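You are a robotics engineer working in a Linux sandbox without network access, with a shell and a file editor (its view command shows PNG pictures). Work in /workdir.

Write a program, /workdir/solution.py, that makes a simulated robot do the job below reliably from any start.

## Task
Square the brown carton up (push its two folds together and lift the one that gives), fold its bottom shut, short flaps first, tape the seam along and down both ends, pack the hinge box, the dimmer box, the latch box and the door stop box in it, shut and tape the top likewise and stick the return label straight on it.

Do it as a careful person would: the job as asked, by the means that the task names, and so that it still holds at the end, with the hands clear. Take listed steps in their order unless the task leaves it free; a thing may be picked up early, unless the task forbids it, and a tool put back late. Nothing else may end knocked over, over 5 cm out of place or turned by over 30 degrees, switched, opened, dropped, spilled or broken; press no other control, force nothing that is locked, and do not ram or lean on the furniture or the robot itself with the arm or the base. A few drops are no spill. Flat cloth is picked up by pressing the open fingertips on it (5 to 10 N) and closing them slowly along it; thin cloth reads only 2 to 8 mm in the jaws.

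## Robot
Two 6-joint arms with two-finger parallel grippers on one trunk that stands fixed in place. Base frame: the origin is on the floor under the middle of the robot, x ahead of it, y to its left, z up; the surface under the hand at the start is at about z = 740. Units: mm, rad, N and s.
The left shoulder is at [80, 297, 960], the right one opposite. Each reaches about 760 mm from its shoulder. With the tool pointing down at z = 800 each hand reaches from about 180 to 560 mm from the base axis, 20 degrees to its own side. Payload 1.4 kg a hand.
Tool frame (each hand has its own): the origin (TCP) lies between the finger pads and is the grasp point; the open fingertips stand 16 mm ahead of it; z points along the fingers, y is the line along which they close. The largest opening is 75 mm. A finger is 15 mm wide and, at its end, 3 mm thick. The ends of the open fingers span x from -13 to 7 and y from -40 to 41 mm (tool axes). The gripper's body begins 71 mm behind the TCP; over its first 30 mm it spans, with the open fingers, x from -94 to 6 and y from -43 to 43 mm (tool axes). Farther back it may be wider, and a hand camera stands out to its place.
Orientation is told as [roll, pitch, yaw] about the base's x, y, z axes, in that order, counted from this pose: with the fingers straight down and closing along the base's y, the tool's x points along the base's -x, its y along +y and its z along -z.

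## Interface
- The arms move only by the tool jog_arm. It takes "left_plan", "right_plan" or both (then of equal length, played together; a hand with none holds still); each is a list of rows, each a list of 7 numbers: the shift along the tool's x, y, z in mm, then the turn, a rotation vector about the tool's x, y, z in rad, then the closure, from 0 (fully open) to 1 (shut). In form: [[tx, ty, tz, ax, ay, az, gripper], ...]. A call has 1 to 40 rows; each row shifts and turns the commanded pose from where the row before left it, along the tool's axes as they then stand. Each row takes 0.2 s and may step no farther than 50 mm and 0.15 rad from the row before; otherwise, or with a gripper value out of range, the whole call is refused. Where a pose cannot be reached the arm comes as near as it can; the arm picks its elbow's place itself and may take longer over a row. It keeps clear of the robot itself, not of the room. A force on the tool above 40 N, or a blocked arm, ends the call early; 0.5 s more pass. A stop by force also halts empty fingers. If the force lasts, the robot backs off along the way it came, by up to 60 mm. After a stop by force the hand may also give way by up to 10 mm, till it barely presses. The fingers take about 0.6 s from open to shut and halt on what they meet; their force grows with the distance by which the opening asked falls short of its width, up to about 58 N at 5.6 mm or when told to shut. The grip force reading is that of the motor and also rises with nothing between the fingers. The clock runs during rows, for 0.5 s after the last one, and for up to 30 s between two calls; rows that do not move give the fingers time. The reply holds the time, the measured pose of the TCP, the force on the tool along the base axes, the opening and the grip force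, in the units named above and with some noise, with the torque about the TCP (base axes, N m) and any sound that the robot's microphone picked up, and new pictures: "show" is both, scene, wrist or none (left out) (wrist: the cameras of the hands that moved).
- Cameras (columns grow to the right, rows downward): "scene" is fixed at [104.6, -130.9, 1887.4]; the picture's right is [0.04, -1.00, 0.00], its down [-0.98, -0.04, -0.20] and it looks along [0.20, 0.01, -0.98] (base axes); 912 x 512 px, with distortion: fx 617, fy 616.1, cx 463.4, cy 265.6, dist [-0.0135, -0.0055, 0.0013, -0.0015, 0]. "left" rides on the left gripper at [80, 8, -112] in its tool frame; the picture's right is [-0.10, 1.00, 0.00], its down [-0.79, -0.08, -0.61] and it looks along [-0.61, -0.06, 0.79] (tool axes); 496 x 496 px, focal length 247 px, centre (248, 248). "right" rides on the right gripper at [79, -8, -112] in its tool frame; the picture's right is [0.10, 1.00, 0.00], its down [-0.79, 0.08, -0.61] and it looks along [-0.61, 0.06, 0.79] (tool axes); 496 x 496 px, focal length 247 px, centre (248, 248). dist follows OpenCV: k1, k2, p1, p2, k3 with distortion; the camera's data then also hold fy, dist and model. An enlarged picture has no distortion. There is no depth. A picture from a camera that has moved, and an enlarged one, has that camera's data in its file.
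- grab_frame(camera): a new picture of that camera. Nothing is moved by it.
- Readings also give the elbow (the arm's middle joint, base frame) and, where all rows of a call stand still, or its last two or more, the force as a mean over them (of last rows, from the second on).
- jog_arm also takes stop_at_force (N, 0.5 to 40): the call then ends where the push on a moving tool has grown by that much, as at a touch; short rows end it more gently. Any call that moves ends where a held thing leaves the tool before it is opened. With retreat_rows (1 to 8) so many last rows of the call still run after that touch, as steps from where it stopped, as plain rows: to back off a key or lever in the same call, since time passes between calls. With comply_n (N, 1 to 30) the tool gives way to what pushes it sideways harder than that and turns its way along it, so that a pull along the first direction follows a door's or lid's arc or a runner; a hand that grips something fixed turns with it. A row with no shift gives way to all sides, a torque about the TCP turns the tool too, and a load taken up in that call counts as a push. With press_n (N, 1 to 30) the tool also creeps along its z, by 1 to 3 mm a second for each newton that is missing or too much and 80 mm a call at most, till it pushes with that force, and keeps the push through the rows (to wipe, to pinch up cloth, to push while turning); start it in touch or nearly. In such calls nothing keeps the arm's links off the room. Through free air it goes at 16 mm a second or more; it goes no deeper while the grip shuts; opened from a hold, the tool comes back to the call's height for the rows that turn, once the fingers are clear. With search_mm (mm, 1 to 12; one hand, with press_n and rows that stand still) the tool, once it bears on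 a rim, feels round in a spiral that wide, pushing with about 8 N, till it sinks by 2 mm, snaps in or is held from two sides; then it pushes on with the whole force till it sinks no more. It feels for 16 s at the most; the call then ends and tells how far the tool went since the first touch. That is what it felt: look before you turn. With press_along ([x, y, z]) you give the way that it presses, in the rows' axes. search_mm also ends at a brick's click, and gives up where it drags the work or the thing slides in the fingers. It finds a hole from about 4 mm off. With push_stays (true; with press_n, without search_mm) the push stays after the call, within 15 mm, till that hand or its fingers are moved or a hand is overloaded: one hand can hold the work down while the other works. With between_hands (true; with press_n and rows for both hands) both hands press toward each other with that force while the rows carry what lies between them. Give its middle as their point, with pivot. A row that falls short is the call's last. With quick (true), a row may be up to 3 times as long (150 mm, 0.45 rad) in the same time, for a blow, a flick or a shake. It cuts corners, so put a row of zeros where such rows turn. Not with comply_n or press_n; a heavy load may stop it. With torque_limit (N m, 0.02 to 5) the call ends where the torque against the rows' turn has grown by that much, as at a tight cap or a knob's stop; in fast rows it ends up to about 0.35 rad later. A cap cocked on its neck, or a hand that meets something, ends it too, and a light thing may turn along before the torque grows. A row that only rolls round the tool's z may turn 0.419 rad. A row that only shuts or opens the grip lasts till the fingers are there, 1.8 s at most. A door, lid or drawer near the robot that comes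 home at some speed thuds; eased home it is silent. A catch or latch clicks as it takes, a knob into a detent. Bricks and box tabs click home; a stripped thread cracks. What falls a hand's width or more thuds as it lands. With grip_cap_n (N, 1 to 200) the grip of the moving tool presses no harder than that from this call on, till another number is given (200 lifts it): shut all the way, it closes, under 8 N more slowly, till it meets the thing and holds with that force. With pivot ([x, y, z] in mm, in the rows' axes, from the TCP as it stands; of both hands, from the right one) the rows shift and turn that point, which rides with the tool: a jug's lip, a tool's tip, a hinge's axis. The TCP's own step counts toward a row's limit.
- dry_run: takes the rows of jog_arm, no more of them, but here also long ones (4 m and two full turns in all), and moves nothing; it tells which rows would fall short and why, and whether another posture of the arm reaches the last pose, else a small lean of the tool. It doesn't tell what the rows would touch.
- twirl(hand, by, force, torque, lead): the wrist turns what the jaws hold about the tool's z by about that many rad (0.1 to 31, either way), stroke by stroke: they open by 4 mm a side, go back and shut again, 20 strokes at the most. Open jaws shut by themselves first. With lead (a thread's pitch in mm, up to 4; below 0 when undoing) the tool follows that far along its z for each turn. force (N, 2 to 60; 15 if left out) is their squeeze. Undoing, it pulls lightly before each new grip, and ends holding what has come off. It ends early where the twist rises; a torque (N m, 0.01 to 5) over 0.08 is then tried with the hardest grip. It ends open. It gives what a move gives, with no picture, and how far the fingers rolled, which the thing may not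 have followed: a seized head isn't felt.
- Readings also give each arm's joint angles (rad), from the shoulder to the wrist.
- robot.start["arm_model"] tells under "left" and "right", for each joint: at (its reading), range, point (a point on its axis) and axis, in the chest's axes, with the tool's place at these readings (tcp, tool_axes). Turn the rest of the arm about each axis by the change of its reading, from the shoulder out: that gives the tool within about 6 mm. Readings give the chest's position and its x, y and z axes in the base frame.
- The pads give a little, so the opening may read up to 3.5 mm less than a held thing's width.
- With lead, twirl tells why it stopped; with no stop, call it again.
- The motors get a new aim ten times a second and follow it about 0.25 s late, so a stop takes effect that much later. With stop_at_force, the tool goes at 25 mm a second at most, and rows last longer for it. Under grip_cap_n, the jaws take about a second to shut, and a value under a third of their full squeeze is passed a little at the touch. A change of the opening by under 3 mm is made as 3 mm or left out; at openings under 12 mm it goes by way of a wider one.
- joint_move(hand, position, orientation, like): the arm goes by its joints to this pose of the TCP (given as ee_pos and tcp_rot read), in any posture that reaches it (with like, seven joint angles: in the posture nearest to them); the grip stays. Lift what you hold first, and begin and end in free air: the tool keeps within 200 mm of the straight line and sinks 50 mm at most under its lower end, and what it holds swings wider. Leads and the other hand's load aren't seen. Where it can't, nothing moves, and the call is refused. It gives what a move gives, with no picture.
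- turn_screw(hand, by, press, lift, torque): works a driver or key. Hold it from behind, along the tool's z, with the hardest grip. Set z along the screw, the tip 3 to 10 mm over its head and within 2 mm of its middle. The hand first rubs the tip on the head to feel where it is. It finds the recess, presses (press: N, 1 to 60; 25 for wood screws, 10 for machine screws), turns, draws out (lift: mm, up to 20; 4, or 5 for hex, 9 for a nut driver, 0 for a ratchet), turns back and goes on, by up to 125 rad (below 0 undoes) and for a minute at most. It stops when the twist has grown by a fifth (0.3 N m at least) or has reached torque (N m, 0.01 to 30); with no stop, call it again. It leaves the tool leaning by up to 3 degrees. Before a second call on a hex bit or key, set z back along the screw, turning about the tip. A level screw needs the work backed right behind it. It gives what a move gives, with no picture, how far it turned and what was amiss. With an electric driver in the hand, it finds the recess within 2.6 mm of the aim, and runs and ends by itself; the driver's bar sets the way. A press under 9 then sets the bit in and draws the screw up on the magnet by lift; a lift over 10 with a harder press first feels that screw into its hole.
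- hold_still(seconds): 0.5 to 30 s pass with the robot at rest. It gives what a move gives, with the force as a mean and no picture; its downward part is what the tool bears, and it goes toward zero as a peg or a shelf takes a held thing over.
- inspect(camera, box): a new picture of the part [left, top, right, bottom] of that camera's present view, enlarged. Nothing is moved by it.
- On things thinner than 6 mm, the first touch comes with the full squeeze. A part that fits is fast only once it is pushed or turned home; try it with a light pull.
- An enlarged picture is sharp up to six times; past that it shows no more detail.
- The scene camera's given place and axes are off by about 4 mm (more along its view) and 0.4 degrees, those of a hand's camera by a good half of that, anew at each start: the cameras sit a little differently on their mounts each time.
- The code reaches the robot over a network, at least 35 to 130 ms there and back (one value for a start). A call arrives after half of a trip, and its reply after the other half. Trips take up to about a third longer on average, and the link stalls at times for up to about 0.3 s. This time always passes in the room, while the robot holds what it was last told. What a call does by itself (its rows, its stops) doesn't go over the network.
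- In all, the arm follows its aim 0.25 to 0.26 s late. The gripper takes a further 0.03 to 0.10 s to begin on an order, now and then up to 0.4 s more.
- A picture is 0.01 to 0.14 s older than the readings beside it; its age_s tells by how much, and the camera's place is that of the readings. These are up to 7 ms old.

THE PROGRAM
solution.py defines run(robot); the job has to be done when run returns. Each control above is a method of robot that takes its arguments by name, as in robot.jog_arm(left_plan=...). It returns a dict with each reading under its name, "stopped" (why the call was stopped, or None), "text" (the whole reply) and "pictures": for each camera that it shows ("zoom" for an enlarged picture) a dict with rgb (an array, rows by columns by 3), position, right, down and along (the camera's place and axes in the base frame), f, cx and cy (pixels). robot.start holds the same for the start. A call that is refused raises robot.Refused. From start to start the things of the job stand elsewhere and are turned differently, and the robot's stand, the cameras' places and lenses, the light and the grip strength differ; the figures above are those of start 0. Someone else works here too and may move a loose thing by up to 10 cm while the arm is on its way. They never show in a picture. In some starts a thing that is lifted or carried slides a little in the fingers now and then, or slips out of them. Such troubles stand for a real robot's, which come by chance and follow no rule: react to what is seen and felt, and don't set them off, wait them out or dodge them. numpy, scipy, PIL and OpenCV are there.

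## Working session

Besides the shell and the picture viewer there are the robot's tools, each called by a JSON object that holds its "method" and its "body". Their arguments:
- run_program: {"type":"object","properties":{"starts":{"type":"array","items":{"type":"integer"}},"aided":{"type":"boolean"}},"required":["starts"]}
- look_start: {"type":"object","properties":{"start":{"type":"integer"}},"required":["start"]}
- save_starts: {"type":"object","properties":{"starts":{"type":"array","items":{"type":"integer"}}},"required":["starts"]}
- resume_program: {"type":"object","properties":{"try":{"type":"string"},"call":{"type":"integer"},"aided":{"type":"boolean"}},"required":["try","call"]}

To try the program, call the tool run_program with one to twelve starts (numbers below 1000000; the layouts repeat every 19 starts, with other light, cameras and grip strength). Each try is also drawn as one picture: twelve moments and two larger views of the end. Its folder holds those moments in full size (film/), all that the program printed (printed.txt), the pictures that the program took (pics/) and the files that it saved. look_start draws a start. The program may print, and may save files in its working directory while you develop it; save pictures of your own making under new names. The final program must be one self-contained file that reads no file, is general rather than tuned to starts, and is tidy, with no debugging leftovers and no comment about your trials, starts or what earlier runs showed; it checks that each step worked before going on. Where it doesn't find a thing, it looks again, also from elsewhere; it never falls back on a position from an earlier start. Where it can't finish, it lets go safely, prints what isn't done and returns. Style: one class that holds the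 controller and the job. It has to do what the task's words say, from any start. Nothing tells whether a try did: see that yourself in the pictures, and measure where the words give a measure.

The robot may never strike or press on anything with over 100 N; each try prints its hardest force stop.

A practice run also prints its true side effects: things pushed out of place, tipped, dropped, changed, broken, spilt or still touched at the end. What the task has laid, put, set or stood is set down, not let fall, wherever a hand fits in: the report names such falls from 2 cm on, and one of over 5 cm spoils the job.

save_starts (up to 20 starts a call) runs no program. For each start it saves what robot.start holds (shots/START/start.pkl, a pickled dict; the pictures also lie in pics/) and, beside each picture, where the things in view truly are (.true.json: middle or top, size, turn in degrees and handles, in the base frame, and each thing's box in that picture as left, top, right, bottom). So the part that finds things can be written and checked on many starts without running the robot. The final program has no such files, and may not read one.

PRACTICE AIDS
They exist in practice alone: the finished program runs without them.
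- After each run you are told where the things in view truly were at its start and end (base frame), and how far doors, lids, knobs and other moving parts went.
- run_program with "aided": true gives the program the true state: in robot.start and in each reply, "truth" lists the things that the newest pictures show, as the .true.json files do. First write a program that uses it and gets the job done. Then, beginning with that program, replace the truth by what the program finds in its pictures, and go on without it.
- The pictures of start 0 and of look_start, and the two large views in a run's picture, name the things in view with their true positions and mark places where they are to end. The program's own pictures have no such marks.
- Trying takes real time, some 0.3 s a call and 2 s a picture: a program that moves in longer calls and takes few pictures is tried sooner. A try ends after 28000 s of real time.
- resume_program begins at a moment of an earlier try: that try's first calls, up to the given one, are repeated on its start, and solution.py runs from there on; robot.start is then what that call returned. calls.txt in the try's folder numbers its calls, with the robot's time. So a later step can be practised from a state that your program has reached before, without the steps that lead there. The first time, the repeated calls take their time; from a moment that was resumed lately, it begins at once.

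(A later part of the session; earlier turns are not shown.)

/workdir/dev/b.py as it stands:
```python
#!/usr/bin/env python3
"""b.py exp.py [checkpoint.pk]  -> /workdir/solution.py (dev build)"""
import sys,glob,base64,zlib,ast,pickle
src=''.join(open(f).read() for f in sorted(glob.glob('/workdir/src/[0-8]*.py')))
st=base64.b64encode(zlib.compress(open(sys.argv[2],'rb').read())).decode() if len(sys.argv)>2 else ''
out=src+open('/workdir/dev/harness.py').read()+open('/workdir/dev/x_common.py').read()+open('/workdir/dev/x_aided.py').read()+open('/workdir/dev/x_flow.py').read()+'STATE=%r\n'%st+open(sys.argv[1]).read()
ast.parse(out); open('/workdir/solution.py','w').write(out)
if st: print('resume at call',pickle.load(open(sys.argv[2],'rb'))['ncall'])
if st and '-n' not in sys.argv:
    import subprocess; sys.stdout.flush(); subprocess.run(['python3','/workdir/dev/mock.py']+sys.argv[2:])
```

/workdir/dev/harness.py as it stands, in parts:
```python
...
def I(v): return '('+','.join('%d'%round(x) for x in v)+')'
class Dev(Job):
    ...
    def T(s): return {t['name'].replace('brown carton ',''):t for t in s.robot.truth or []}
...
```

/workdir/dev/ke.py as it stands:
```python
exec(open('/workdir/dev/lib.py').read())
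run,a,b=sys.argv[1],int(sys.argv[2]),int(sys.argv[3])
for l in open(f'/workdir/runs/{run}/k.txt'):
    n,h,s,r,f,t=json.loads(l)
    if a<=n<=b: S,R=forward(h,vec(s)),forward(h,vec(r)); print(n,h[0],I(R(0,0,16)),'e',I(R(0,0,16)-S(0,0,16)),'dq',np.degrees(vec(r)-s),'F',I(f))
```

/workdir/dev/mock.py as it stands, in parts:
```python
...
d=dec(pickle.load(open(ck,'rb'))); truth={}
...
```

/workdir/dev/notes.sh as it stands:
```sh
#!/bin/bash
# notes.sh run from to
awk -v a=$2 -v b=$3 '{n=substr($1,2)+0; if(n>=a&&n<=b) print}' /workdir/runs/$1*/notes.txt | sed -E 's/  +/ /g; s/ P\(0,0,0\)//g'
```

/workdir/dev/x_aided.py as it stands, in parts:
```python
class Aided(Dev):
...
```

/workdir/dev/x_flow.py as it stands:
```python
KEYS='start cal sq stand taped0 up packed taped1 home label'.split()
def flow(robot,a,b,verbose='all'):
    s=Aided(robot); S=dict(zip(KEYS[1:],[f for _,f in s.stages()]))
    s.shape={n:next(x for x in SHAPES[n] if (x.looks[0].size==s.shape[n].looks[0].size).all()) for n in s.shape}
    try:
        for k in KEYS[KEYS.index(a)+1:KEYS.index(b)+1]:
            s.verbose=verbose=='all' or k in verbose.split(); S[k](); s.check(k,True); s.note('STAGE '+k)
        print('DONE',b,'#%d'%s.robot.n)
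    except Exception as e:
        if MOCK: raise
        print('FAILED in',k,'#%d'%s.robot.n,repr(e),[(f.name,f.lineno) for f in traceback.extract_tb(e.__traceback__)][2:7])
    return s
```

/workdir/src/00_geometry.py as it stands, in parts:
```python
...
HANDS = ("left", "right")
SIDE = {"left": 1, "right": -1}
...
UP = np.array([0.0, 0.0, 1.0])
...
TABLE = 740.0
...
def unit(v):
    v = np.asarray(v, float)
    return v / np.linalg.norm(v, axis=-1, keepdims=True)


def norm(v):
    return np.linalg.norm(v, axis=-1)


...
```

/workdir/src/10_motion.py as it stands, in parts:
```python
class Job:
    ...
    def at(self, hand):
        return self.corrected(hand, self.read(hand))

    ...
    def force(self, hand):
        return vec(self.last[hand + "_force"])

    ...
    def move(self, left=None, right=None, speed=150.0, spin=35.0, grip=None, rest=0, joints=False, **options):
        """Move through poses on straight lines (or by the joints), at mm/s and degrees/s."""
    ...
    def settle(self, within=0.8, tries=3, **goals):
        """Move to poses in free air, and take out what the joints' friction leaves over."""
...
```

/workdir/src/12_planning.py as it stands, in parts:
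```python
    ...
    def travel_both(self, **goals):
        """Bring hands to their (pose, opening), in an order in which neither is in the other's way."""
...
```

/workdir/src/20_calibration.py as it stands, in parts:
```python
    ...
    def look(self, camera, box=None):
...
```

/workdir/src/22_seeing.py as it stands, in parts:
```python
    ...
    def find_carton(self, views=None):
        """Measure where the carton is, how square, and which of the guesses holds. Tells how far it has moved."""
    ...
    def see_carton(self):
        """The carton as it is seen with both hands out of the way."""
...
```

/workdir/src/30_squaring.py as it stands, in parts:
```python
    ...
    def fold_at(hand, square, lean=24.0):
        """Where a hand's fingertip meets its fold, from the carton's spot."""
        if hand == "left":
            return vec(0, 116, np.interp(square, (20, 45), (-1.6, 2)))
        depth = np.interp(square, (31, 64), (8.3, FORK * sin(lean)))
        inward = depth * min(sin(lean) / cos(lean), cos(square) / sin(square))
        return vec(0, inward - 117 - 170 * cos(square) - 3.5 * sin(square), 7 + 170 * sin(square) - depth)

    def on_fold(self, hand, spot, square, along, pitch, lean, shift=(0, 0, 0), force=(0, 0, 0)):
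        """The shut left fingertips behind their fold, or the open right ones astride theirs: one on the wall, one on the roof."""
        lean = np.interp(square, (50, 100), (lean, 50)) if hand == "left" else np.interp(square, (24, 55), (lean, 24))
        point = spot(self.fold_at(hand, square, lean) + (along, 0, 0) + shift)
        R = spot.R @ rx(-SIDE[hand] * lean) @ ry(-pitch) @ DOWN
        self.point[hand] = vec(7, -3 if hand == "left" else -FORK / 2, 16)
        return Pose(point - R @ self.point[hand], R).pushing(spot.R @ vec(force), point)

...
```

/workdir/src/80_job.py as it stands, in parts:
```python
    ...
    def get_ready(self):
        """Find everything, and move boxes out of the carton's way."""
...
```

```bash
cd /workdir && dev/notes.sh 074_start6 24 125 | grep -E "press|open|bend|TROUB" | cut -c1-120; dev/notes.sh 074_start14 24 73 | grep -E "press|open|bend|TROUB" | cut -c1-120;  dev/notes.sh 074_start9 120 142 | grep -E "press|open|bend|TROUB" | cut -c1-120
```

```text
#61 press 2 0 408.6 |l e(2,6,8) P(0,0,-1) w0 |r e(0,-3,0) w40
#62 press 2 8 400.3 |l e(1,4,8) P(-1,-8,-1) w0 |r e(0,3,2) P(1,8,0) w40
#63 press 2 8 400.6 |l e(5,6,8) P(-1,-8,-1) w0 |r e(2,5,2) P(1,8,0) w40
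#64 press 10 8 400.4 |l e(5,6,8) P(-1,-8,-1) w0 |r e(-1,5,-1) P(1,8,-1) w40
#65 press 10 16 395.2 |l e(6,1,9) P(-1,-16,-1) w0 |r e(0,4,0) P(1,16,-1) w41
#66 press 13 19 393.2 |l e(5,-2,9) P(-1,-19,-1) w0 |r e(-4,3,-3) P(1,19,-2) w41
#67 open 18 395.5 |l e(5,0,3) P(-1,-16,-1) w0 |r e(-5,0,-5) P(1,16,-2) w41
#68 open 24 397.5 |l e(5,1,2) P(-1,-12,-1) w0 |r e(-3,-5,-5) P(0,12,-1) w41
#69 open 31 398.9 |l e(6,7,1) P(-2,-8,0) w0 |r e(4,-5,2) P(-1,9,1) w41
#70 open 38 399.6 |l e(7,15,0) P(-2,-6,0) w0 |r e(2,-7,0) P(-1,6,2) w40
#71 open 46 399.0 |l e(8,24,-1) P(-2,-7,0) w0 |r e(0,-9,-2) P(-1,5,1) w40
#72 open 55 397.9 |l e(10,34,-1) P(0,-7,0) w0 |r e(1,-15,-2) P(-1,5,1) w40
#72 TROUBLE the left hand was held back |l e(10,34,-1) P(0,-7,0) w0 |r e(1,-15,-2) P(-1,5,1) w40 lw=2 () None
#91 press 2 0 407.9 |l e(7,4,8) P(0,0,-1) w0 |r e(0,-2,0) w40
#92 press 2 8 401.3 |l e(7,2,8) P(-1,-8,-1) w0 |r e(0,2,2) P(1,8,0) w40
#93 press 2 8 401.4 |l e(9,5,8) P(-1,-8,-1) w0 |r e(3,5,2) P(1,8,0) w40
#94 press 10 8 401.7 |l e(9,5,8) P(-1,-8,-1) w0 |r e(-2,4,-2) P(1,8,-1) w40
#95 press 10 16 396.0 |l e(8,2,9) P(-2,-16,-1) w0 |r e(-1,7,1) P(2,16,-1) w41
#96 press 13 19 392.4 |l e(7,1,9) P(-2,-19,-1) w0 |r e(-1,8,1) P(2,19,-2) w41
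#97 open 18 392.6 |l e(4,2,3) P(-2,-16,-1) w0 |r e(2,6,1) P(2,16,-2) w41
#98 open 24 391.3 |l e(4,3,2) P(-1,-12,-1) w0 |r e(3,4,2) P(1,12,-3) w41
#99 open 31 390.0 |l e(5,7,1) P(-1,-9,0) w0 |r e(-2,3,-3) P(1,8,-3) w40
#100 open 38 386.4 |l e(4,9,0) P(-1,-7,0) w0 |r e(-5,0,-5) P(0,6,-2) w40
#101 open 46 378.0 |l e(3,7,-1) P(-1,-7,0) w0 |r e(1,-5,-1) P(0,4,0) w40
#102 open 55 364.0 |l e(2,7,-1) P(-1,-6,0) w0 |r e(6,-4,5) P(0,3,0) w40
#103 open 64 347.0 |l e(3,8,0) P(0,-6,0) w0 |r e(11,-2,9) P(0,3,-1) w40
#104 open 73 329.0 |l e(7,9,0) P(0,-6,0) w0 |r e(9,4,11) P(-1,4,-2) w40
#105 open 82 308.8 |l e(7,9,0) P(0,-6,0) w0 |r e(7,8,11) P(-1,4,-5) w40
#106 open 91 281.7 |l e(2,1,1) P(0,-6,0) w0 |r e(1,10,11) P(-2,2,-5) w40
#107 open 100 252.6 |l e(-4,-5,0) P(0,-5,0) w0 |r e(-5,13,8) P(-3,0,-5) w39
#110 bend 108 |l e(1,0,-2) w75 |r e(1,13,8) P(0,1,-4) w40
#111 bend 116 |l e(0,0,-2) w75 |r e(4,9,9) P(0,0,-4) w40
#112 bend 124 |l e(0,0,-2) w75 |r e(5,8,10) P(0,-1,-3) w39
#113 bend 131 |l e(0,0,-2) w75 |r e(5,3,6) P(0,-1,-3) w40
#114 bend 136 |l e(0,0,-2) w75 |r e(6,-1,15) P(0,-1,-4) w40
#115 bend 137 |l e(0,0,-2) w75 |r e(8,3,18) P(1,1,-5) w40
#60 press 2 0 411.7 |l e(2,11,3) P(0,0,-1) w0 |r e(-1,-1,1) w40
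#61 press 2 8 394.5 |l e(2,1,4) P(1,-8,-1) w0 |r e(-1,6,2) P(-1,8,0) w40
#62 press 2 8 394.3 |l e(2,-1,4) P(1,-8,-1) w0 |r e(1,5,2) P(-1,8,0) w40
#63 press 10 8 394.8 |l e(2,-1,4) P(1,-8,-1) w0 |r e(-5,2,-5) P(-1,8,-1) w40
#64 press 10 16 389.4 |l e(2,-2,5) P(2,-16,-1) w0 |r e(-5,6,-3) P(-2,16,-1) w41
#65 press 13 19 387.5 |l e(3,-3,5) P(2,-19,-1) w0 |r e(-8,5,-6) P(-2,19,-2) w41
#66 open 18 389.6 |l e(1,-5,2) P(2,-16,-1) w0 |r e(-4,1,-6) P(-2,16,-2) w41
#67 open 24 392.4 |l e(1,-4,1) P(1,-11,-1) w0 |r e(2,-2,0) P(-1,12,-1) w41
#68 open 31 394.8 |l e(1,-3,0) P(0,-7,0) w0 |r e(2,-10,-2) P(-1,8,0) w40
#69 open 38 396.5 |l e(0,3,-2) P(0,-4,0) w0 |r e(2,-14,0) P(-1,6,0) w40
#70 open 46 396.0 |l e(-1,7,-3) P(0,-3,0) w0 |r e(7,-20,1) P(-1,6,0) w40
#71 open 55 394.9 |l e(-1,13,-2) P(0,-2,0) w0 |r e(14,-30,2) P(-1,6,-1) w41
#71 TROUBLE the right hand was held back |l e(-1,13,-2) P(0,-2,0) w0 |r e(14,-30,2) P(-1,6,-1) w41 (443,153,780) -80.0
#128 press 2 0 411.1 |l e(0,8,13) P(0,0,-1) w0 |r e(-1,-2,1) w40
#129 press 2 8 396.4 |l e(0,5,14) P(2,-8,-1) w0 |r e(-3,9,3) P(-2,8,0) w41
#130 press 2 8 396.5 |l e(7,7,14) P(2,-8,-1) w0 |r e(1,10,3) P(-2,8,0) w40
#131 press 10 8 397.0 |l e(7,7,14) P(2,-8,-1) w0 |r e(-9,6,-4) P(-2,8,-1) w41
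#132 press 10 16 389.6 |l e(13,1,14) P(4,-16,-1) w0 |r e(-9,7,-3) P(-4,16,-1) w41
#133 press 13 19 387.5 |l e(15,0,15) P(4,-18,-1) w0 |r e(-11,5,-7) P(-4,18,-2) w42
#134 open 18 388.0 |l e(13,0,6) P(4,-15,-1) w0 |r e(-9,2,-6) P(-4,15,-2) w41
#135 open 24 388.4 |l e(10,2,4) P(0,-10,-1) w0 |r e(-2,2,-2) P(-2,12,-2) w41
#136 open 31 385.6 |l e(9,8,3) P(-1,-6,0) w0 |r e(-3,7,1) P(-2,8,-1) w41
#137 open 38 385.5 |l e(7,16,1) P(-2,-5,0) w0 |r e(-5,6,-4) P(-1,6,-2) w40
#138 open 46 387.7 |l e(3,24,0) P(-2,-6,0) w0 |r e(-1,1,0) P(0,3,0) w40
#139 open 55 399.3 |l e(0,0,0) w0 |r e(0,0,0) w40
#140 open 64 398.7 |l e(0,0,0) w0 |r e(0,0,0) w40
#141 open 73 275.7 |l e(9,-17,14) P(2,-5,0) w0 |r e(-12,23,4) P(-1,4,0) w40
#142 open 82 288.1 |l e(-5,-3,2) P(-2,1,0) w0 |r e(-9,10,-2) P(0,1,0) w40
```

```bash
cd /workdir && dev/notes.sh 074_start0 104 140 | grep -E "styles|press|open|bend|TROUB" | cut -c1-120; python3 dev/ke.py 074_start0 120 132 | grep " l "; python3 dev/ke.py 074_start9 133 140 | grep " l "; grep "^#139 " runs/074_start9/log.txt | cut -c1-700; for s in 2 5 9 14; do grep -h styles runs/074_start$s/notes.txt | head -1 | cut -c1-120; done
```

```text
#104 styles {'left': ((0, 25, 28), np.float64(11.386355075087291)), 'right': ((0, 35, 24), 15.0)} |l e(2,1,0) w75 |r e(1
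#114 press 2 0 408.5 |l e(4,6,7) P(0,0,-1) w0 |r e(1,-2,0) w40
#115 press 2 8 396.2 |l e(4,4,8) P(1,-8,-1) w0 |r e(2,8,4) P(-1,8,0) w40
#116 press 2 8 395.9 |l e(0,7,7) P(1,-8,-1) w0 |r e(-1,11,3) P(-1,8,0) w40
#117 press 10 8 395.8 |l e(0,7,7) P(1,-8,-1) w0 |r e(-5,9,-2) P(-1,8,-1) w40
#118 press 10 16 390.0 |l e(8,1,8) P(2,-16,-1) w0 |r e(-4,9,1) P(-2,16,-1) w41
#119 press 13 19 387.6 |l e(10,-1,9) P(2,-19,-1) w0 |r e(-4,8,0) P(-2,19,-2) w41
#120 open 18 387.9 |l e(7,-1,4) P(2,-16,-1) w0 |r e(-4,6,-1) P(-2,16,-2) w41
#121 open 24 387.2 |l e(6,0,2) P(0,-11,-1) w0 |r e(-1,4,0) P(-1,12,-3) w41
#122 open 31 385.4 |l e(5,5,1) P(-1,-7,0) w0 |r e(-4,4,-3) P(0,8,-3) w40
#123 open 38 382.8 |l e(4,11,0) P(-2,-5,0) w0 |r e(-3,5,-3) P(0,6,-2) w40
#124 open 46 391.8 |l e(0,0,0) w0 |r e(0,0,0) w40
#125 open 55 350.0 |l e(-6,0,0) P(0,-7,0) w0 |r e(9,11,16) P(-1,3,1) w40
#126 open 64 341.8 |l e(-5,7,0) P(1,-6,0) w0 |r e(9,5,10) P(0,2,-1) w40
#127 open 73 348.2 |l e(0,0,0) w0 |r e(0,0,0) w40
#128 open 82 337.9 |l e(0,0,0) w0 |r e(0,0,0) w40
#129 open 91 330.2 |l e(0,0,0) w0 |r e(0,0,0) w40
#130 open 100 314.1 |l e(0,0,0) w0 |r e(0,0,0) w40
#133 bend 108 |l e(-2,0,-2) w75 |r e(4,13,13) P(0,1,-4) w40
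#134 bend 116 |l e(-2,0,-2) w75 |r e(4,14,13) P(0,0,-4) w40
#135 bend 124 |l e(-2,0,-2) w75 |r e(3,15,13) P(0,-1,-4) w40
#136 bend 131 |l e(-2,0,-2) w75 |r e(0,11,7) P(0,-1,-3) w40
#137 bend 136 |l e(-2,0,-2) w75 |r e(1,4,16) P(1,-1,-4) w40
#138 bend 137 |l e(-2,0,-2) w75 |r e(3,6,18) P(1,1,-5) w40
120 l (377,247,745) e (22,55,-17) dq [-3.5 -0.  -0.6 -0.9 12.5 -3.6] F (-2,16,1)
121 l (376,248,744) e (25,41,-7) dq [-2.5 -0.2 -1.  -2.1  9.2 -2.3] F (0,13,2)
122 l (375,248,744) e (26,33,-1) dq [-2.2 -0.4 -1.2 -2.3  6.4 -2.1] F (1,8,2)
123 l (375,248,744) e (26,33,1) dq [-2.5 -0.5 -1.2 -2.2  5.9 -2. ] F (-1,11,6)
124 l (375,243,745) e (0,0,0) dq [0. 0. 0. 0. 0. 0.] F (2,1,-2)
125 l (367,216,744) e (5,25,-8) dq [-1.8 -0.4  0.1  1.   5.4 -1.7] F (-2,7,4)
126 l (370,210,744) e (-1,29,-10) dq [-2.1 -1.   0.6  2.9  6.  -1.6] F (-4,13,7)
127 l (372,209,744) e (0,0,0) dq [0. 0. 0. 0. 0. 0.] F (0,1,1)
128 l (375,201,744) e (0,0,0) dq [0. 0. 0. 0. 0. 0.] F (-8,7,10)
129 l (376,204,744) e (0,0,0) dq [0. 0. 0. 0. 0. 0.] F (0,2,1)
130 l (379,202,744) e (0,0,0) dq [0. 0. 0. 0. 0. 0.] F (0,2,1)
131 l (379,197,743) e (0,0,0) dq [0. 0. 0. 0. 0. 0.] F (0,0,0)
132 l (335,250,998) e (-2,0,-2) dq [-0.1 -0.3  0.7 -0.2 -0.2 -0.1] F (0,-1,-1)
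133 l (394,289,748) e (25,68,-11) dq [-4.4 -1.8 -0.4 -1.2 14.  -3.7] F (-7,19,10)
134 l (394,289,749) e (20,58,-14) dq [-3.3 -0.1 -0.1 -3.1 12.5 -3.1] F (-2,13,-3)
135 l (391,291,748) e (31,44,0) dq [-2.4 -0.5 -1.  -4.8  8.4 -1.8] F (0,10,0)
136 l (392,291,748) e (32,38,5) dq [-2.4 -0.6 -1.1 -5.1  5.9 -1.9] F (0,10,3)
137 l (392,290,748) e (34,40,8) dq [-2.5 -1.3 -1.1 -4.5  7.  -1.7] F (-3,11,7)
138 l (391,284,748) e (30,50,5) dq [-3.6 -1.8 -0.9 -2.8  8.7 -2.6] F (-6,14,10)
139 l (393,283,749) e (0,0,0) dq [0. 0. 0. 0. 0. 0.] F (0,2,1)
140 l (394,283,749) e (0,0,0) dq [0. 0. 0. 0. 0. 0.] F (0,0,1)
#139 jog_arm {'left_plan': 3, 'right_plan': 3} | time: 206.9 left_ee_pos: [383.9, 286.3, 761.4] left_tcp_rot: [-0.455, -0.527, 0.44] left_force: [-0.5, 1.6, 0.7] left_ft_torque: [0.11, 0.04, -0.01] left_grip_width: 0.0 left_grasp_force: 39.3 left_joint angles: [-0.141, 0.387, 0.0, 2.592, -0.464, 1.278, 0.269] left_elbow: [178.0, 317.0, 1204.0] right_ee_pos: [465.7, -76.6, 906.2] right_tcp_rot: [0.551, -0.592, -0.196] right_force: [5.5, -0.8, -0.4] right_ft_torque: [0.0, -0.03, 0.06] right_grip_width: 40.3 right_grasp_force: 0.7 right_joint angles: [0.398, 0.302, 0.0, 1.965, 0.103, 1.401, 0.49] right_elbow: [150.9, -261.9, 1211.8] left joints allow a turn about the tool's z of: [2.443, -1.745
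#29 styles {'left': ((0, 25, 28), np.float64(9.189632094399144)), 'right': ((0, 35, 24), np.float64(12.534633869289014))
#29 styles {'left': ((0, 25, 28), 15.0), 'right': ((0, 35, 24), 15.0)} |l e(1,1,0) P(0,0,0) w75 |r e(0,-3,0) P(0,0,0) w7
#29 styles {'left': ((-38, 25, 10), np.float64(10.442879800452118)), 'right': ((-38, 48, 18), np.float64(8.0078101893634
#50 styles {'left': ((0, 10, 28), np.float64(13.281294842800975)), 'right': ((0, 22, 12), np.float64(8.8346227173204))} 
```

```bash
cd /workdir && cat > /tmp/flow.py <<'E'
def run(robot):
    s=Aided(robot); s.get_ready(); s.see_carton(); s.attempt=0
    for ll,rl,lifts in ((28,24,(0,2,4,6)),(28,10,(0,2,4,6)),(14,24,(3,))):
      style={'left':(0,25,ll),'right':(0,35,rl)}
      for lift in lifts:
        def ready(h,spot): return s.on_fold(h,spot,2,*style[h],(0,9*SIDE[h],0))
        s.travel_both(**{h:(ready(h,s.carton.spot)+70*UP,40*(h=='right')) for h in HANDS}); s.find_carton(); spot=s.carton.spot
        trim=s.settle(**{h:ready(h,spot)+lift*UP*(h=='right') for h in HANDS})
        def sq(square,force):
            toward=unit(s.fold_at("left",square)-s.fold_at("right",square))
            g={"left":s.on_fold("left",spot,square,*style["left"],force=(0,-force*toward[1],-0.7)),"right":s.on_fold("right",spot,square,*style["right"],(0,0,lift),force*toward)}
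            s.move(**{h:g[h]+trim[h] for h in HANDS},speed=35,rest=2); return norm(s.at("left")(s.point["left"])-s.at("right")(s.point["right"]))
        z=lambda:s.at('right')(s.point['right'])[2]-TABLE
        sq(2,0); o='L%d R%d lift %d z %.1f'%(ll,rl,lift,z()); sq(2,3); o+=' %.1f'%z(); b=sq(2,8); o+=' %.1f span %.0f:'%(z(),b)
        if b>380:
          sq(10,8)
          for f in (11,14,17,20,24,28):
            sp=sq(11,f); s.look('scene'); T=s.T(); a=[min(T[k]['now'],180-T[k]['now']) for k in ('left wall','right wall','back wall') if k in T]
            o+=' %d(%.0f)'%(f,sp-b)
            if a and a[0]>4: o+=' GAVE %.0f'%a[0]; break
            if sp<365: break
          o+=' F%s%s'%(I(s.force('left')),I(s.force('right')))
          o+=' back %.0f'%(sq(10,8)-b); sq(2,6); sq(2,0)
        print(o); s.move(**{h:[ready(h,spot)+3*UP,ready(h,spot)+70*UP] for h in HANDS})
E
python3 dev/b.py /tmp/flow.py
```

```text
(no output)
```

{"method": "run_program", "body": {"starts": [2,5,10], "aided": true}}

```text
start 2: the program ran to its end; ended at 250 s after 208 calls; force stops 0; side effects: none; picture: runs/075_start2/film.png
truly, at the start (base frame, mm): hinge box middle [350.0, 395.0, 754.0], turned 94.0 degrees; brown carton inside top [479.0, 269.0, 828.0], turned -93.0 degrees; dimmer box middle [431.0, 543.0, 759.0], turned 0.0 degrees; latch box middle [686.0, 470.0, 756.0], turned -144.0 degrees; door stop box middle [557.0, 471.0, 757.0], turned -9.0 degrees; return label middle [524.0, -342.0, 815.0], turned -77.0 degrees; brown carton left bottom flap middle [436.0, 307.0, 749.0], turned to 0.0 degrees (shut 90.0, open 0.0); brown carton right bottom flap middle [424.0, 67.0, 745.0], turned to -0.0 degrees (shut 90.0, open 0.0); brown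 carton back bottom flap middle [421.0, 102.0, 752.0], turned to 0.0 degrees (shut 90.0, open 0.0); brown carton front bottom flap middle [430.0, 272.0, 742.0], turned to 0.0 degrees (shut 90.0, open 0.0); brown carton left wall middle [526.0, 302.0, 749.0], turned to 2.0 degrees (shut 90.0, open 0.0); brown carton right wall middle [513.0, 62.0, 745.0], turned to 2.0 degrees (shut 90.0, open 0.0); brown carton back wall middle [515.0, 97.0, 752.0], turned to 178.0 degrees (shut 90.0, open 0.0); red tape gun middle [519.0, -145.0, 769.0], turned 7.0 degrees; brown carton left top flap middle [615.0, 297.0, 749.0], turned to 0.0 degrees (shut 90.0, open 0.0); brown carton right top flap middle [603.0, 58.0, 745.0], turned to -0.0 degrees (shut 90.0, open 0.0)
truly, at the end (base frame, mm): hinge box middle [350.0, 395.0, 754.0], turned 94.0 degrees; brown carton inside top [428.0, 142.0, 828.0], turned -83.0 degrees; dimmer box middle [431.0, 543.0, 759.0], turned 0.0 degrees; latch box middle [686.0, 470.0, 756.0], turned -144.0 degrees; door stop box middle [558.0, 470.0, 757.0], turned -10.0 degrees; return label middle [524.0, -342.0, 815.0], turned -77.0 degrees; brown carton right wall middle [496.0, -57.0, 745.0], turned to 2.0 degrees (shut 90.0, open 0.0); brown carton back wall middle [492.0, -22.0, 752.0], turned to 178.0 degrees (shut 90.0, open 0.0); brown carton right bottom flap middle [406.0, -67.0, 745.0], turned to 0.3 degrees (shut 90.0, open 0.0); brown carton back bottom flap middle [399.0, -32.0, 752.0], turned to 0.0 degrees (shut 90.0, open 0.0); red tape gun middle [522.0, -189.0, 769.0], turned -13.0 degrees; brown carton back top flap middle [585.0, -11.0, 752.0], turned to 0.1 degrees (shut 90.0, open 0.0); brown carton left wall middle [468.0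, 182.0, 749.0], turned to 2.0 degrees (shut 90.0, open 0.0); brown carton left top flap middle [558.0, 192.0, 749.0], turned to 0.1 degrees (shut 90.0, open 0.0); brown carton left bottom flap middle [379.0, 172.0, 749.0], turned to 0.1 degrees (shut 90.0, open 0.0); brown carton front bottom flap middle [379.0, 136.0, 742.0], turned to 0.2 degrees (shut 90.0, open 0.0)
truly, parts that move: brown carton left bottom flap turns from 90 (shut) to 0 (open) degrees: 0 at the start, 0 to 0.1 on the way, 0.1 at the end; brown carton right bottom flap turns from 90 (shut) to 0 (open) degrees: -0 at the start, -0 to 0.3 on the way, 0.3 at the end; brown carton back bottom flap turns from 90 (shut) to 0 (open) degrees: 0 at the start, 0 to 0 on the way, 0 at the end; brown carton front bottom flap turns from 90 (shut) to 0 (open) degrees: 0 at the start, 0 to 0.2 on the way, 0.2 at the end; brown carton left wall turns from 90 (shut) to 0 (open) degrees: 2 at the start, 2 to 8.8 on the way, 2 at the end; brown carton right wall turns from 90 (shut) to 0 (open) degrees: 2 at the start, 2 to 8.8 on the way, 2 at the end; brown carton back wall turns from 90 (shut) to 0 (open) degrees: 178 at the start, 171.2 to 178 on the way, 178 at the end; brown carton left top flap turns from 90 (shut) to 0 (open) degrees: 0 at the start, 0 to 0.1 on the way, 0.1 at the end
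L28 R24 lift 0 z 3.1 4.8 5.8 span 391: 11(-3) 14(-5) 17(-8) 20(-10) 24(-14) 28(-18) GAVE 9 F(3,26,4)(0,-23,2) back -1
L28 R24 lift 2 z 6.0 8.2 8.8 span 392: 11(-2) 14(-4) 17(-7) 20(-9) 24(-12) 28(-16) F(0,25,2)(-1,-23,0) back 1
L28 R24 lift 4 z 8.8 10.7 12.2 span 392: 11(-2) 14(-5) GAVE 8 F(-1,12,2)(-1,-12,-1) back -0
L28 R24 lift 6 z 9.9 12.5 13.1 span 392: 11(-2) GAVE 5 F(-2,9,3)(0,-9,-2) back 0
L28 R10 lift 0 z 5.1 6.4 6.7 span 391: 11(-2) 14(-4) 17(-7) 20(-9) 24(-13) GAVE 4 F(3,21,3)(-3,-22,0) back 1
  [168] STOP stopped in row 4 (right hand): the arm was blocked (hand on something outside); the comman
L28 R10 lift 2 z 6.1 6.4 7.3 span 392: 11(-2) 14(-4) 17(-7) 20(-9) 24(-13) 28(17) F(2,2,-1)(-6,-7,1) back -105
L28 R10 lift 4 z 9.4 11.5 29.3 span 307:
L28 R10 lift 6 z 8.6 12.2 27.2 span 317:
L14 R24 lift 3 z 8.0 9.4 15.4 span 317:

start 5: the program ran to its end; ended at 257 s after 196 calls; force stops 0; side effects: none; picture: runs/075_start5/film.png
truly, at the start (base frame, mm): hinge box middle [397.0, 406.0, 754.0], turned 146.0 degrees; brown carton inside top [430.0, 221.0, 828.0], turned -101.0 degrees; dimmer box middle [590.0, 495.0, 759.0], turned -67.0 degrees; latch box middle [759.0, 445.0, 756.0], turned 168.0 degrees; door stop box middle [674.0, 348.0, 757.0], turned 130.0 degrees; return label middle [531.0, -358.0, 815.0], turned -101.0 degrees; brown carton back bottom flap middle [350.0, 64.0, 752.0], turned to 0.0 degrees (shut 90.0, open 0.0); brown carton back wall middle [442.0, 46.0, 752.0], turned to 178.0 degrees (shut 90.0, open 0.0); brown carton left bottom flap middle [392.0, 264.0, 749.0], turned to 0.0 degrees (shut 90.0, open 0.0); brown carton front bottom flap middle [382.0, 230.0, 742.0], turned to 0.0 degrees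 (shut 90.0, open 0.0); brown carton back top flap middle [534.0, 28.0, 752.0], turned to 0.0 degrees (shut 90.0, open 0.0); brown carton left wall middle [481.0, 247.0, 749.0], turned to 2.0 degrees (shut 90.0, open 0.0); red tape gun middle [512.0, -191.0, 769.0], turned -2.0 degrees; brown carton front top flap middle [566.0, 195.0, 742.0], turned to 0.0 degrees (shut 90.0, open 0.0); brown carton left top flap middle [569.0, 230.0, 749.0], turned to 0.0 degrees (shut 90.0, open 0.0)
truly, at the end (base frame, mm): hinge box middle [398.0, 413.0, 754.0], turned 151.0 degrees; brown carton inside top [387.0, 114.0, 828.0], turned -92.0 degrees; dimmer box middle [590.0, 495.0, 759.0], turned -67.0 degrees; latch box middle [759.0, 445.0, 756.0], turned 168.0 degrees; door stop box middle [674.0, 348.0, 757.0], turned 130.0 degrees; return label middle [531.0, -358.0, 815.0], turned -101.0 degrees; brown carton back wall middle [424.0, -57.0, 752.0], turned to 178.0 degrees (shut 90.0, open 0.0); brown carton right bottom flap middle [333.0, -88.0, 745.0], turned to 0.2 degrees (shut 90.0, open 0.0); brown carton back bottom flap middle [331.0, -53.0, 751.0], turned to 0.2 degrees (shut 90.0, open 0.0); brown carton left wall middle [433.0, 148.0, 749.0], turned to 2.0 degrees (shut 90.0, open 0.0); brown carton back top flap middle [518.0, -61.0, 751.0], turned to 0.3 degrees (shut 90.0, open 0.0); brown carton left top flap middle [523.0, 144.0, 749.0], turned to 0.1 degrees (shut 90.0, open 0.0); brown carton left bottom flap middle [344.0, 151.0, 749.0], turned to 0.1 degrees (shut 90.0, open 0.0); red tape gun middle [520.0, -235.0, 769.0], turned -13.0 degrees; brown carton front top flap middle [526.0, 108.0, 742.0], turned to 0.0 degrees (shut 90.0, open 0.0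); brown carton front bottom flap middle [338.0, 116.0, 742.0], turned to 0.2 degrees (shut 90.0, open 0.0)
truly, parts that move: brown carton back bottom flap turns from 90 (shut) to 0 (open) degrees: 0 at the start, 0 to 0.2 on the way, 0.2 at the end; brown carton back wall turns from 90 (shut) to 0 (open) degrees: 178 at the start, 170.5 to 178 on the way, 178 at the end; brown carton left bottom flap turns from 90 (shut) to 0 (open) degrees: 0 at the start, 0 to 0.1 on the way, 0.1 at the end; brown carton front bottom flap turns from 90 (shut) to 0 (open) degrees: 0 at the start, 0 to 0.2 on the way, 0.2 at the end; brown carton back top flap turns from 90 (shut) to 0 (open) degrees: 0 at the start, 0 to 0.3 on the way, 0.3 at the end; brown carton left wall turns from 90 (shut) to 0 (open) degrees: 2 at the start, 2 to 9.5 on the way, 2 at the end; brown carton front top flap turns from 90 (shut) to 0 (open) degrees: 0 at the start, -0.1 to 0 on the way, 0 at the end; brown carton left top flap turns from 90 (shut) to 0 (open) degrees: 0 at the start, 0 to 0.1 on the way, 0.1 at the end
L28 R24 lift 0 z 3.2 6.6 7.5 span 394: 11(-2) 14(-4) 17(-6) 20(-9) 24(-12) 28(-15) F(3,24,4)(-4,-24,0) back 0
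L28 R24 lift 2 z 4.8 6.9 7.2 span 395: 11(-3) 14(-5) 17(-7) 20(-9) 24(-12) 28(-15) F(2,24,6)(-4,-24,1) back -0
L28 R24 lift 4 z 7.2 9.7 11.1 span 394: 11(-2) 14(-5) GAVE 9 F(1,13,6)(-2,-11,0) back -1
L28 R24 lift 6 z 9.9 12.6 13.7 span 394: 11(-2) 14(-5) GAVE 10 F(0,11,6)(-2,-11,-1) back -1
  [145] STOP stopped in row 4 (right hand): the arm was blocked (hand on something outside); the comman
L28 R10 lift 0 z 4.2 7.0 6.9 span 394: 11(-2) 14(-5) 17(-7) 20(-9) 24(-12) 28(22) F(2,2,1)(-4,-3,1) back -118
L28 R10 lift 2 z 8.3 9.2 23.8 span 324:
L28 R10 lift 4 z 8.2 9.0 23.2 span 328:
L28 R10 lift 6 z 8.0 10.5 24.3 span 331:
L14 R24 lift 3 z 8.2 9.1 20.1 span 327:

start 10: the program ran to its end; ended at 229 s after 184 calls; force stops 0; side effects: none; picture: runs/075_start10/film.png
truly, at the start (base frame, mm): brown carton middle [394.0, 79.0, 742.0], turned -97.0 degrees; hinge box middle [274.0, 328.0, 754.0], turned -75.0 degrees; brown carton inside top [350.0, 84.0, 828.0], turned -97.0 degrees; dimmer box middle [655.0, 389.0, 759.0], turned 29.0 degrees; latch box middle [368.0, 403.0, 756.0], turned 176.0 degrees; door stop box middle [484.0, 336.0, 757.0], turned -56.0 degrees; return label middle [558.0, -428.0, 815.0], turned -101.0 degrees; label feeder middle [583.0, -433.0, 777.0], turned -101.0 degrees; red tape gun middle [516.0, -232.0, 769.0], turned 5.0 degrees; brown carton right wall middle [371.0, -125.0, 745.0], turned to 2.0 degrees (shut 90.0, open 0.0); brown carton right bottom flap middle [281.0, -114.0, 745.0], turned to -0.0 degrees (shut 90.0, open 0.0); brown carton right top flap middle [460.0, -135.0, 745.0], turned to -0.0 degrees (shut 90.0, open 0.0); brown carton back wall middle [375.0, -90.0, 752.0], turned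 to 178.0 degrees (shut 90.0, open 0.0); brown carton back bottom flap middle [282.0, -79.0, 752.0], turned to 0.0 degrees (shut 90.0, open 0.0); brown carton back top flap middle [468.0, -101.0, 752.0], turned to 0.0 degrees (shut 90.0, open 0.0)
truly, at the end (base frame, mm): brown carton middle [356.0, 38.0, 742.0], turned -88.0 degrees; hinge box middle [274.0, 328.0, 754.0], turned -75.0 degrees; brown carton inside top [311.0, 36.0, 828.0], turned -88.0 degrees; dimmer box middle [655.0, 389.0, 759.0], turned 29.0 degrees; latch box middle [368.0, 403.0, 756.0], turned 176.0 degrees; door stop box middle [484.0, 336.0, 757.0], turned -56.0 degrees; return label middle [558.0, -428.0, 815.0], turned -101.0 degrees; brown carton left wall middle [354.0, 73.0, 749.0], turned to 2.0 degrees (shut 90.0, open 0.0); brown carton right wall middle [364.0, -167.0, 745.0], turned to 2.0 degrees (shut 90.0, open 0.0); brown carton right bottom flap middle [274.0, -170.0, 745.0], turned to 0.0 degrees (shut 90.0, open 0.0); brown carton back wall middle [363.0, -132.0, 752.0], turned to 178.0 degrees (shut 90.0, open 0.0); brown carton left bottom flap middle [264.0, 70.0, 749.0], turned to 0.0 degrees (shut 90.0, open 0.0); brown carton left top flap middle [444.0, 77.0, 749.0], turned to 0.0 degrees (shut 90.0, open 0.0); brown carton back bottom flap middle [269.0, -135.0, 752.0], turned to 0.0 degrees (shut 90.0, open 0.0); brown carton front bottom flap middle [262.0, 34.0, 742.0], turned to 0.2 degrees (shut 90.0, open 0.0); brown carton front top flap middle [450.0, 42.0, 742.0], turned to 0.0 degrees (shut 90.0, open 0.0)
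truly, parts that move: brown carton right wall turns from 90 (shut) to 0 (open) degrees: 2 at the start, 2 to 11 on the way, 2 at the end; brown carton right bottom flap turns from 90 (shut) to 0 (open) degrees: -0 at the start, -0 to -0 on the way, 0 at the end; brown carton right top flap turns from 90 (shut) to 0 (open) degrees: -0 at the start, -0 to 0.2 on the way, 0.2 at the end; brown carton back wall turns from 90 (shut) to 0 (open) degrees: 178 at the start, 169 to 178 on the way, 178 at the end; brown carton back bottom flap turns from 90 (shut) to 0 (open) degrees: 0 at the start, 0 to 0 on the way, 0 at the end; brown carton back top flap turns from 90 (shut) to 0 (open) degrees: 0 at the start, 0 to 0 on the way, -0 at the end; brown carton left bottom flap turns from 90 (shut) to 0 (open) degrees: 0 at the start, 0 to 0 on the way, 0 at the end; brown carton left wall turns from 90 (shut) to 0 (open) degrees: 2 at the start, 2 to 11 on the way, 2 at the end
L28 R24 lift 0 z 4.0 5.2 5.4 span 400: 11(-2) 14(-4) GAVE 10 F(0,14,3)(-1,-12,-1) back -1
L28 R24 lift 2 z 7.4 7.7 8.2 span 400: 11(-2) GAVE 5 F(-1,13,4)(-2,-10,-1) back -1
L28 R24 lift 4 z 8.1 8.9 9.4 span 401: 11(-2) 14(-5) GAVE 10 F(0,15,3)(-2,-11,0) back -2
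L28 R24 lift 6 z 9.1 10.2 9.9 span 400: 11(-91) F(0,0,1)(-1,1,-2) back -77
L28 R10 lift 0 z 3.6 4.3 4.5 span 400: 11(-2) 14(-4) 17(-6) GAVE 10 F(0,17,3)(-2,-14,0) back -1
L28 R10 lift 2 z 6.6 6.7 6.9 span 400: 11(-3) GAVE 10 F(-2,12,5)(-2,-9,-1) back -1
L28 R10 lift 4 z 11.8 16.7 29.0 span 325:
L28 R10 lift 6 z 10.6 14.8 24.8 span 332:
L14 R24 lift 3 z 7.1 8.3 8.7 span 400: 11(-1) 14(-5) GAVE 11 F(-4,15,7)(1,-10,1) back -1
```

```bash
cd /workdir && wc -l src/*.py && cat src/30_squaring.py
```

```text
   184 src/00_geometry.py
   182 src/05_space.py
   163 src/07_vision.py
   188 src/10_motion.py
   146 src/12_planning.py
   131 src/20_calibration.py
   157 src/22_seeing.py
    97 src/25_handling.py
    57 src/28_layout.py
    90 src/30_squaring.py
    79 src/40_turning.py
   173 src/45_folding.py
   130 src/50_taping.py
   129 src/60_packing.py
   109 src/70_label.py
    71 src/80_job.py
     4 src/90_run.py
  2090 total

    # ---- squaring up

    @staticmethod
    def fold_at(hand, square, lean=24.0):
        """Where a hand's fingertip meets its fold, from the carton's spot."""
        if hand == "left":
            return vec(0, 116, np.interp(square, (20, 45), (-1.6, 2)))
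        depth = np.interp(square, (31, 64), (8.3, FORK * sin(lean)))
        inward = depth * min(sin(lean) / cos(lean), cos(square) / sin(square))
        return vec(0, inward - 117 - 170 * cos(square) - 3.5 * sin(square), 7 + 170 * sin(square) - depth)

    def on_fold(self, hand, spot, square, along, pitch, lean, shift=(0, 0, 0), force=(0, 0, 0)):
        """The shut left fingertips behind their fold, or the open right ones astride theirs: one on the wall, one on the roof."""
        lean = np.interp(square, (50, 100), (lean, 50)) if hand == "left" else np.interp(square, (24, 55), (lean, 24))
        point = spot(self.fold_at(hand, square, lean) + (along, 0, 0) + shift)
        R = spot.R @ rx(-SIDE[hand] * lean) @ ry(-pitch) @ DOWN
        self.point[hand] = vec(7, -3 if hand == "left" else -FORK / 2, 16)
        return Pose(point - R @ self.point[hand], R).pushing(spot.R @ vec(force), point)

    def opening_spots(self):
        """Where the carton is opened (out from under the trunk) and where it slides to as its right fold rises."""
        spot = self.carton.spot
        begin = spot + (max(0.0, 352 + 120 * abs(sin(spot.yaw())) - spot.p[0]), 0, 0)
        slides = np.linspace(max(0.0, begin.p[1] - 40), 0, 8)
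        around = self.blocks("table", "carton", *BOXES)
        return begin, self.best((begin @ Pose((0, -slide, 0)) for slide in slides),
                                lambda end, _: distance(Block(end + 20 * UP, (272, 247, 16)).balls(), around), 30)[0]

    def square_up(self):
        """Push the two folds together, lift the right one and bend the carton past square, so that it stays open."""
        spot, first, (begin, end) = self.carton.spot, self.carton.square, self.opening_spots()
        blocks, lift, opening = self.blocks("table", "carton"), (0, 1.5, -1.5, 3)[self.attempt % 4], {"left": 0, "right": FORK}

        def slid(square):
            return begin.toward(end, ramp(cos(square), cos(np.clip(first, 25, 80)), 0))

        def way(hand, *style):
            ready, last = self.on_fold(hand, spot, first, *style, (0, 9 * SIDE[hand], 0)), self.on_fold(hand, end, 100, *style)
            after = [last + end.R @ vec(0, 14, 8), last + end.R @ vec(0, 40, 70)] if hand == "left" else [self.on_fold(hand, end, 138, *style)]
            return [ready + 70 * UP, ready] + [self.on_fold(hand, slid(a), a, *style) for a in (first, max(first, 50))] + [last] + after

        def styles(along):
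            return {hand: self.best(product([along], pitches, leans), lambda o, beat: self.rate(hand, way(hand, *o), blocks, opening[hand], beat=beat), 7)
                    for hand, pitches, leans in (("left", (25, 10, 40, 0, -15), (28, 18, 10)), ("right", (35, 22, 48, 8), (24, 18, 30, 12)))}

        style = self.best(map(styles, (0, -20, 20, -38, 38)), lambda found, _: min(found[h][1] for h in HANDS), 7)[0]
        self.note("styles", str(style))
        self.need(min(style[h][1] for h in HANDS) > -3, "there is no room at the carton's folds")
        style = {h: style[h][0] for h in HANDS}
        spot = self.approach_carton(**{h: (way(h, *style[h])[0], opening[h]) for h in HANDS}).spot
        self.guesses = [self.carton.moved(slid(2 * square), square) for square in (20, 45, 70)]
        trim = self.settle(**{h: way(h, *style[h])[1] + (lift + 4 * (first > 15)) * UP * (h == "right") for h in HANDS})

        def squeeze(place, square, force, shift=0.0):
            toward = unit(self.fold_at("left", square) - self.fold_at("right", square))
            return {"left": self.on_fold("left", place, square, *style["left"], force=(0, -force * toward[1], -0.7 * (square < 30))),
                    "right": self.on_fold("right", place, square, *style["right"], (0, 0, shift), force * toward - ramp(square, 70, 90) * 2 * UP)}

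        def span():
            return norm(self.at("left")(self.point["left"]) - self.at("right")(self.point["right"]))

        pushes = (spot, 2, 0), (spot, 2, 8), (begin, 2, 8), (begin, 10, 8), (begin, 10, 16), (begin, 13, 19)
        for place, square, force in pushes if first < 15 else ((spot, first, 0), (spot, first, 1.5)):
            self.move(**{h: goal + trim[h] for h, goal in squeeze(place, square, force, lift).items()}, speed=35, rest=2)
            self.note("press", square, force, span())
            self.need(span() > norm(self.fold_at("left", square) - self.fold_at("right", square)) - 25, "a finger slipped off its fold")
        for square in (a for a in (18, 24, 31, 38, 46, 55, 64, 73, 82, 91, 100) if a > first):
            arm = 240 * 170 * sin(square) / norm(self.fold_at("left", square) - self.fold_at("right", square))
            moment = np.interp(square, (25, 55), (520, 280)) * (1 if first < 15 else ramp(square, first - 10, first + 50))
            self.firm(**squeeze(slid(square), square, min(16.0, moment / arm)), cap=4, speed=30,
                      free={"left": UP, **({"right": spot.R[:, 1]} if square < 35 else {"right": UP} if square > 80 else {})})
            self.note("open", square, span())
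            self.on_track("left", "right", within=30)
        self.ease("left")

        def press(square, down=0.0, up=0.0):
            return self.on_fold("right", end, square, *style["right"], (0, 0, up), (0, 0.2 * down, -down))

        self.go("left", way("left", *style["left"])[-2:])
        self.carton = self.carton.moved(end, 104)
        self.watch("left", self.carton.pose.p)
        self.ease()
        for square, down in ((108, 4), (116, 3), (124, 2), (131, 1.5), (136, 2), (137, 3)):
            self.firm(right=press(square, down), cap=2.5, rest=2 * (square > 136))
            self.note("bend", square)
        self.ease()
        self.go("right", [press(a, 0.6) for a in range(130, 81, -8)] + [press(76, 0, 8)], speed=60)
        self.go("right", self.raised("right", 45), speed=80)
        self.carton = self.carton.moved(end, 78)
```

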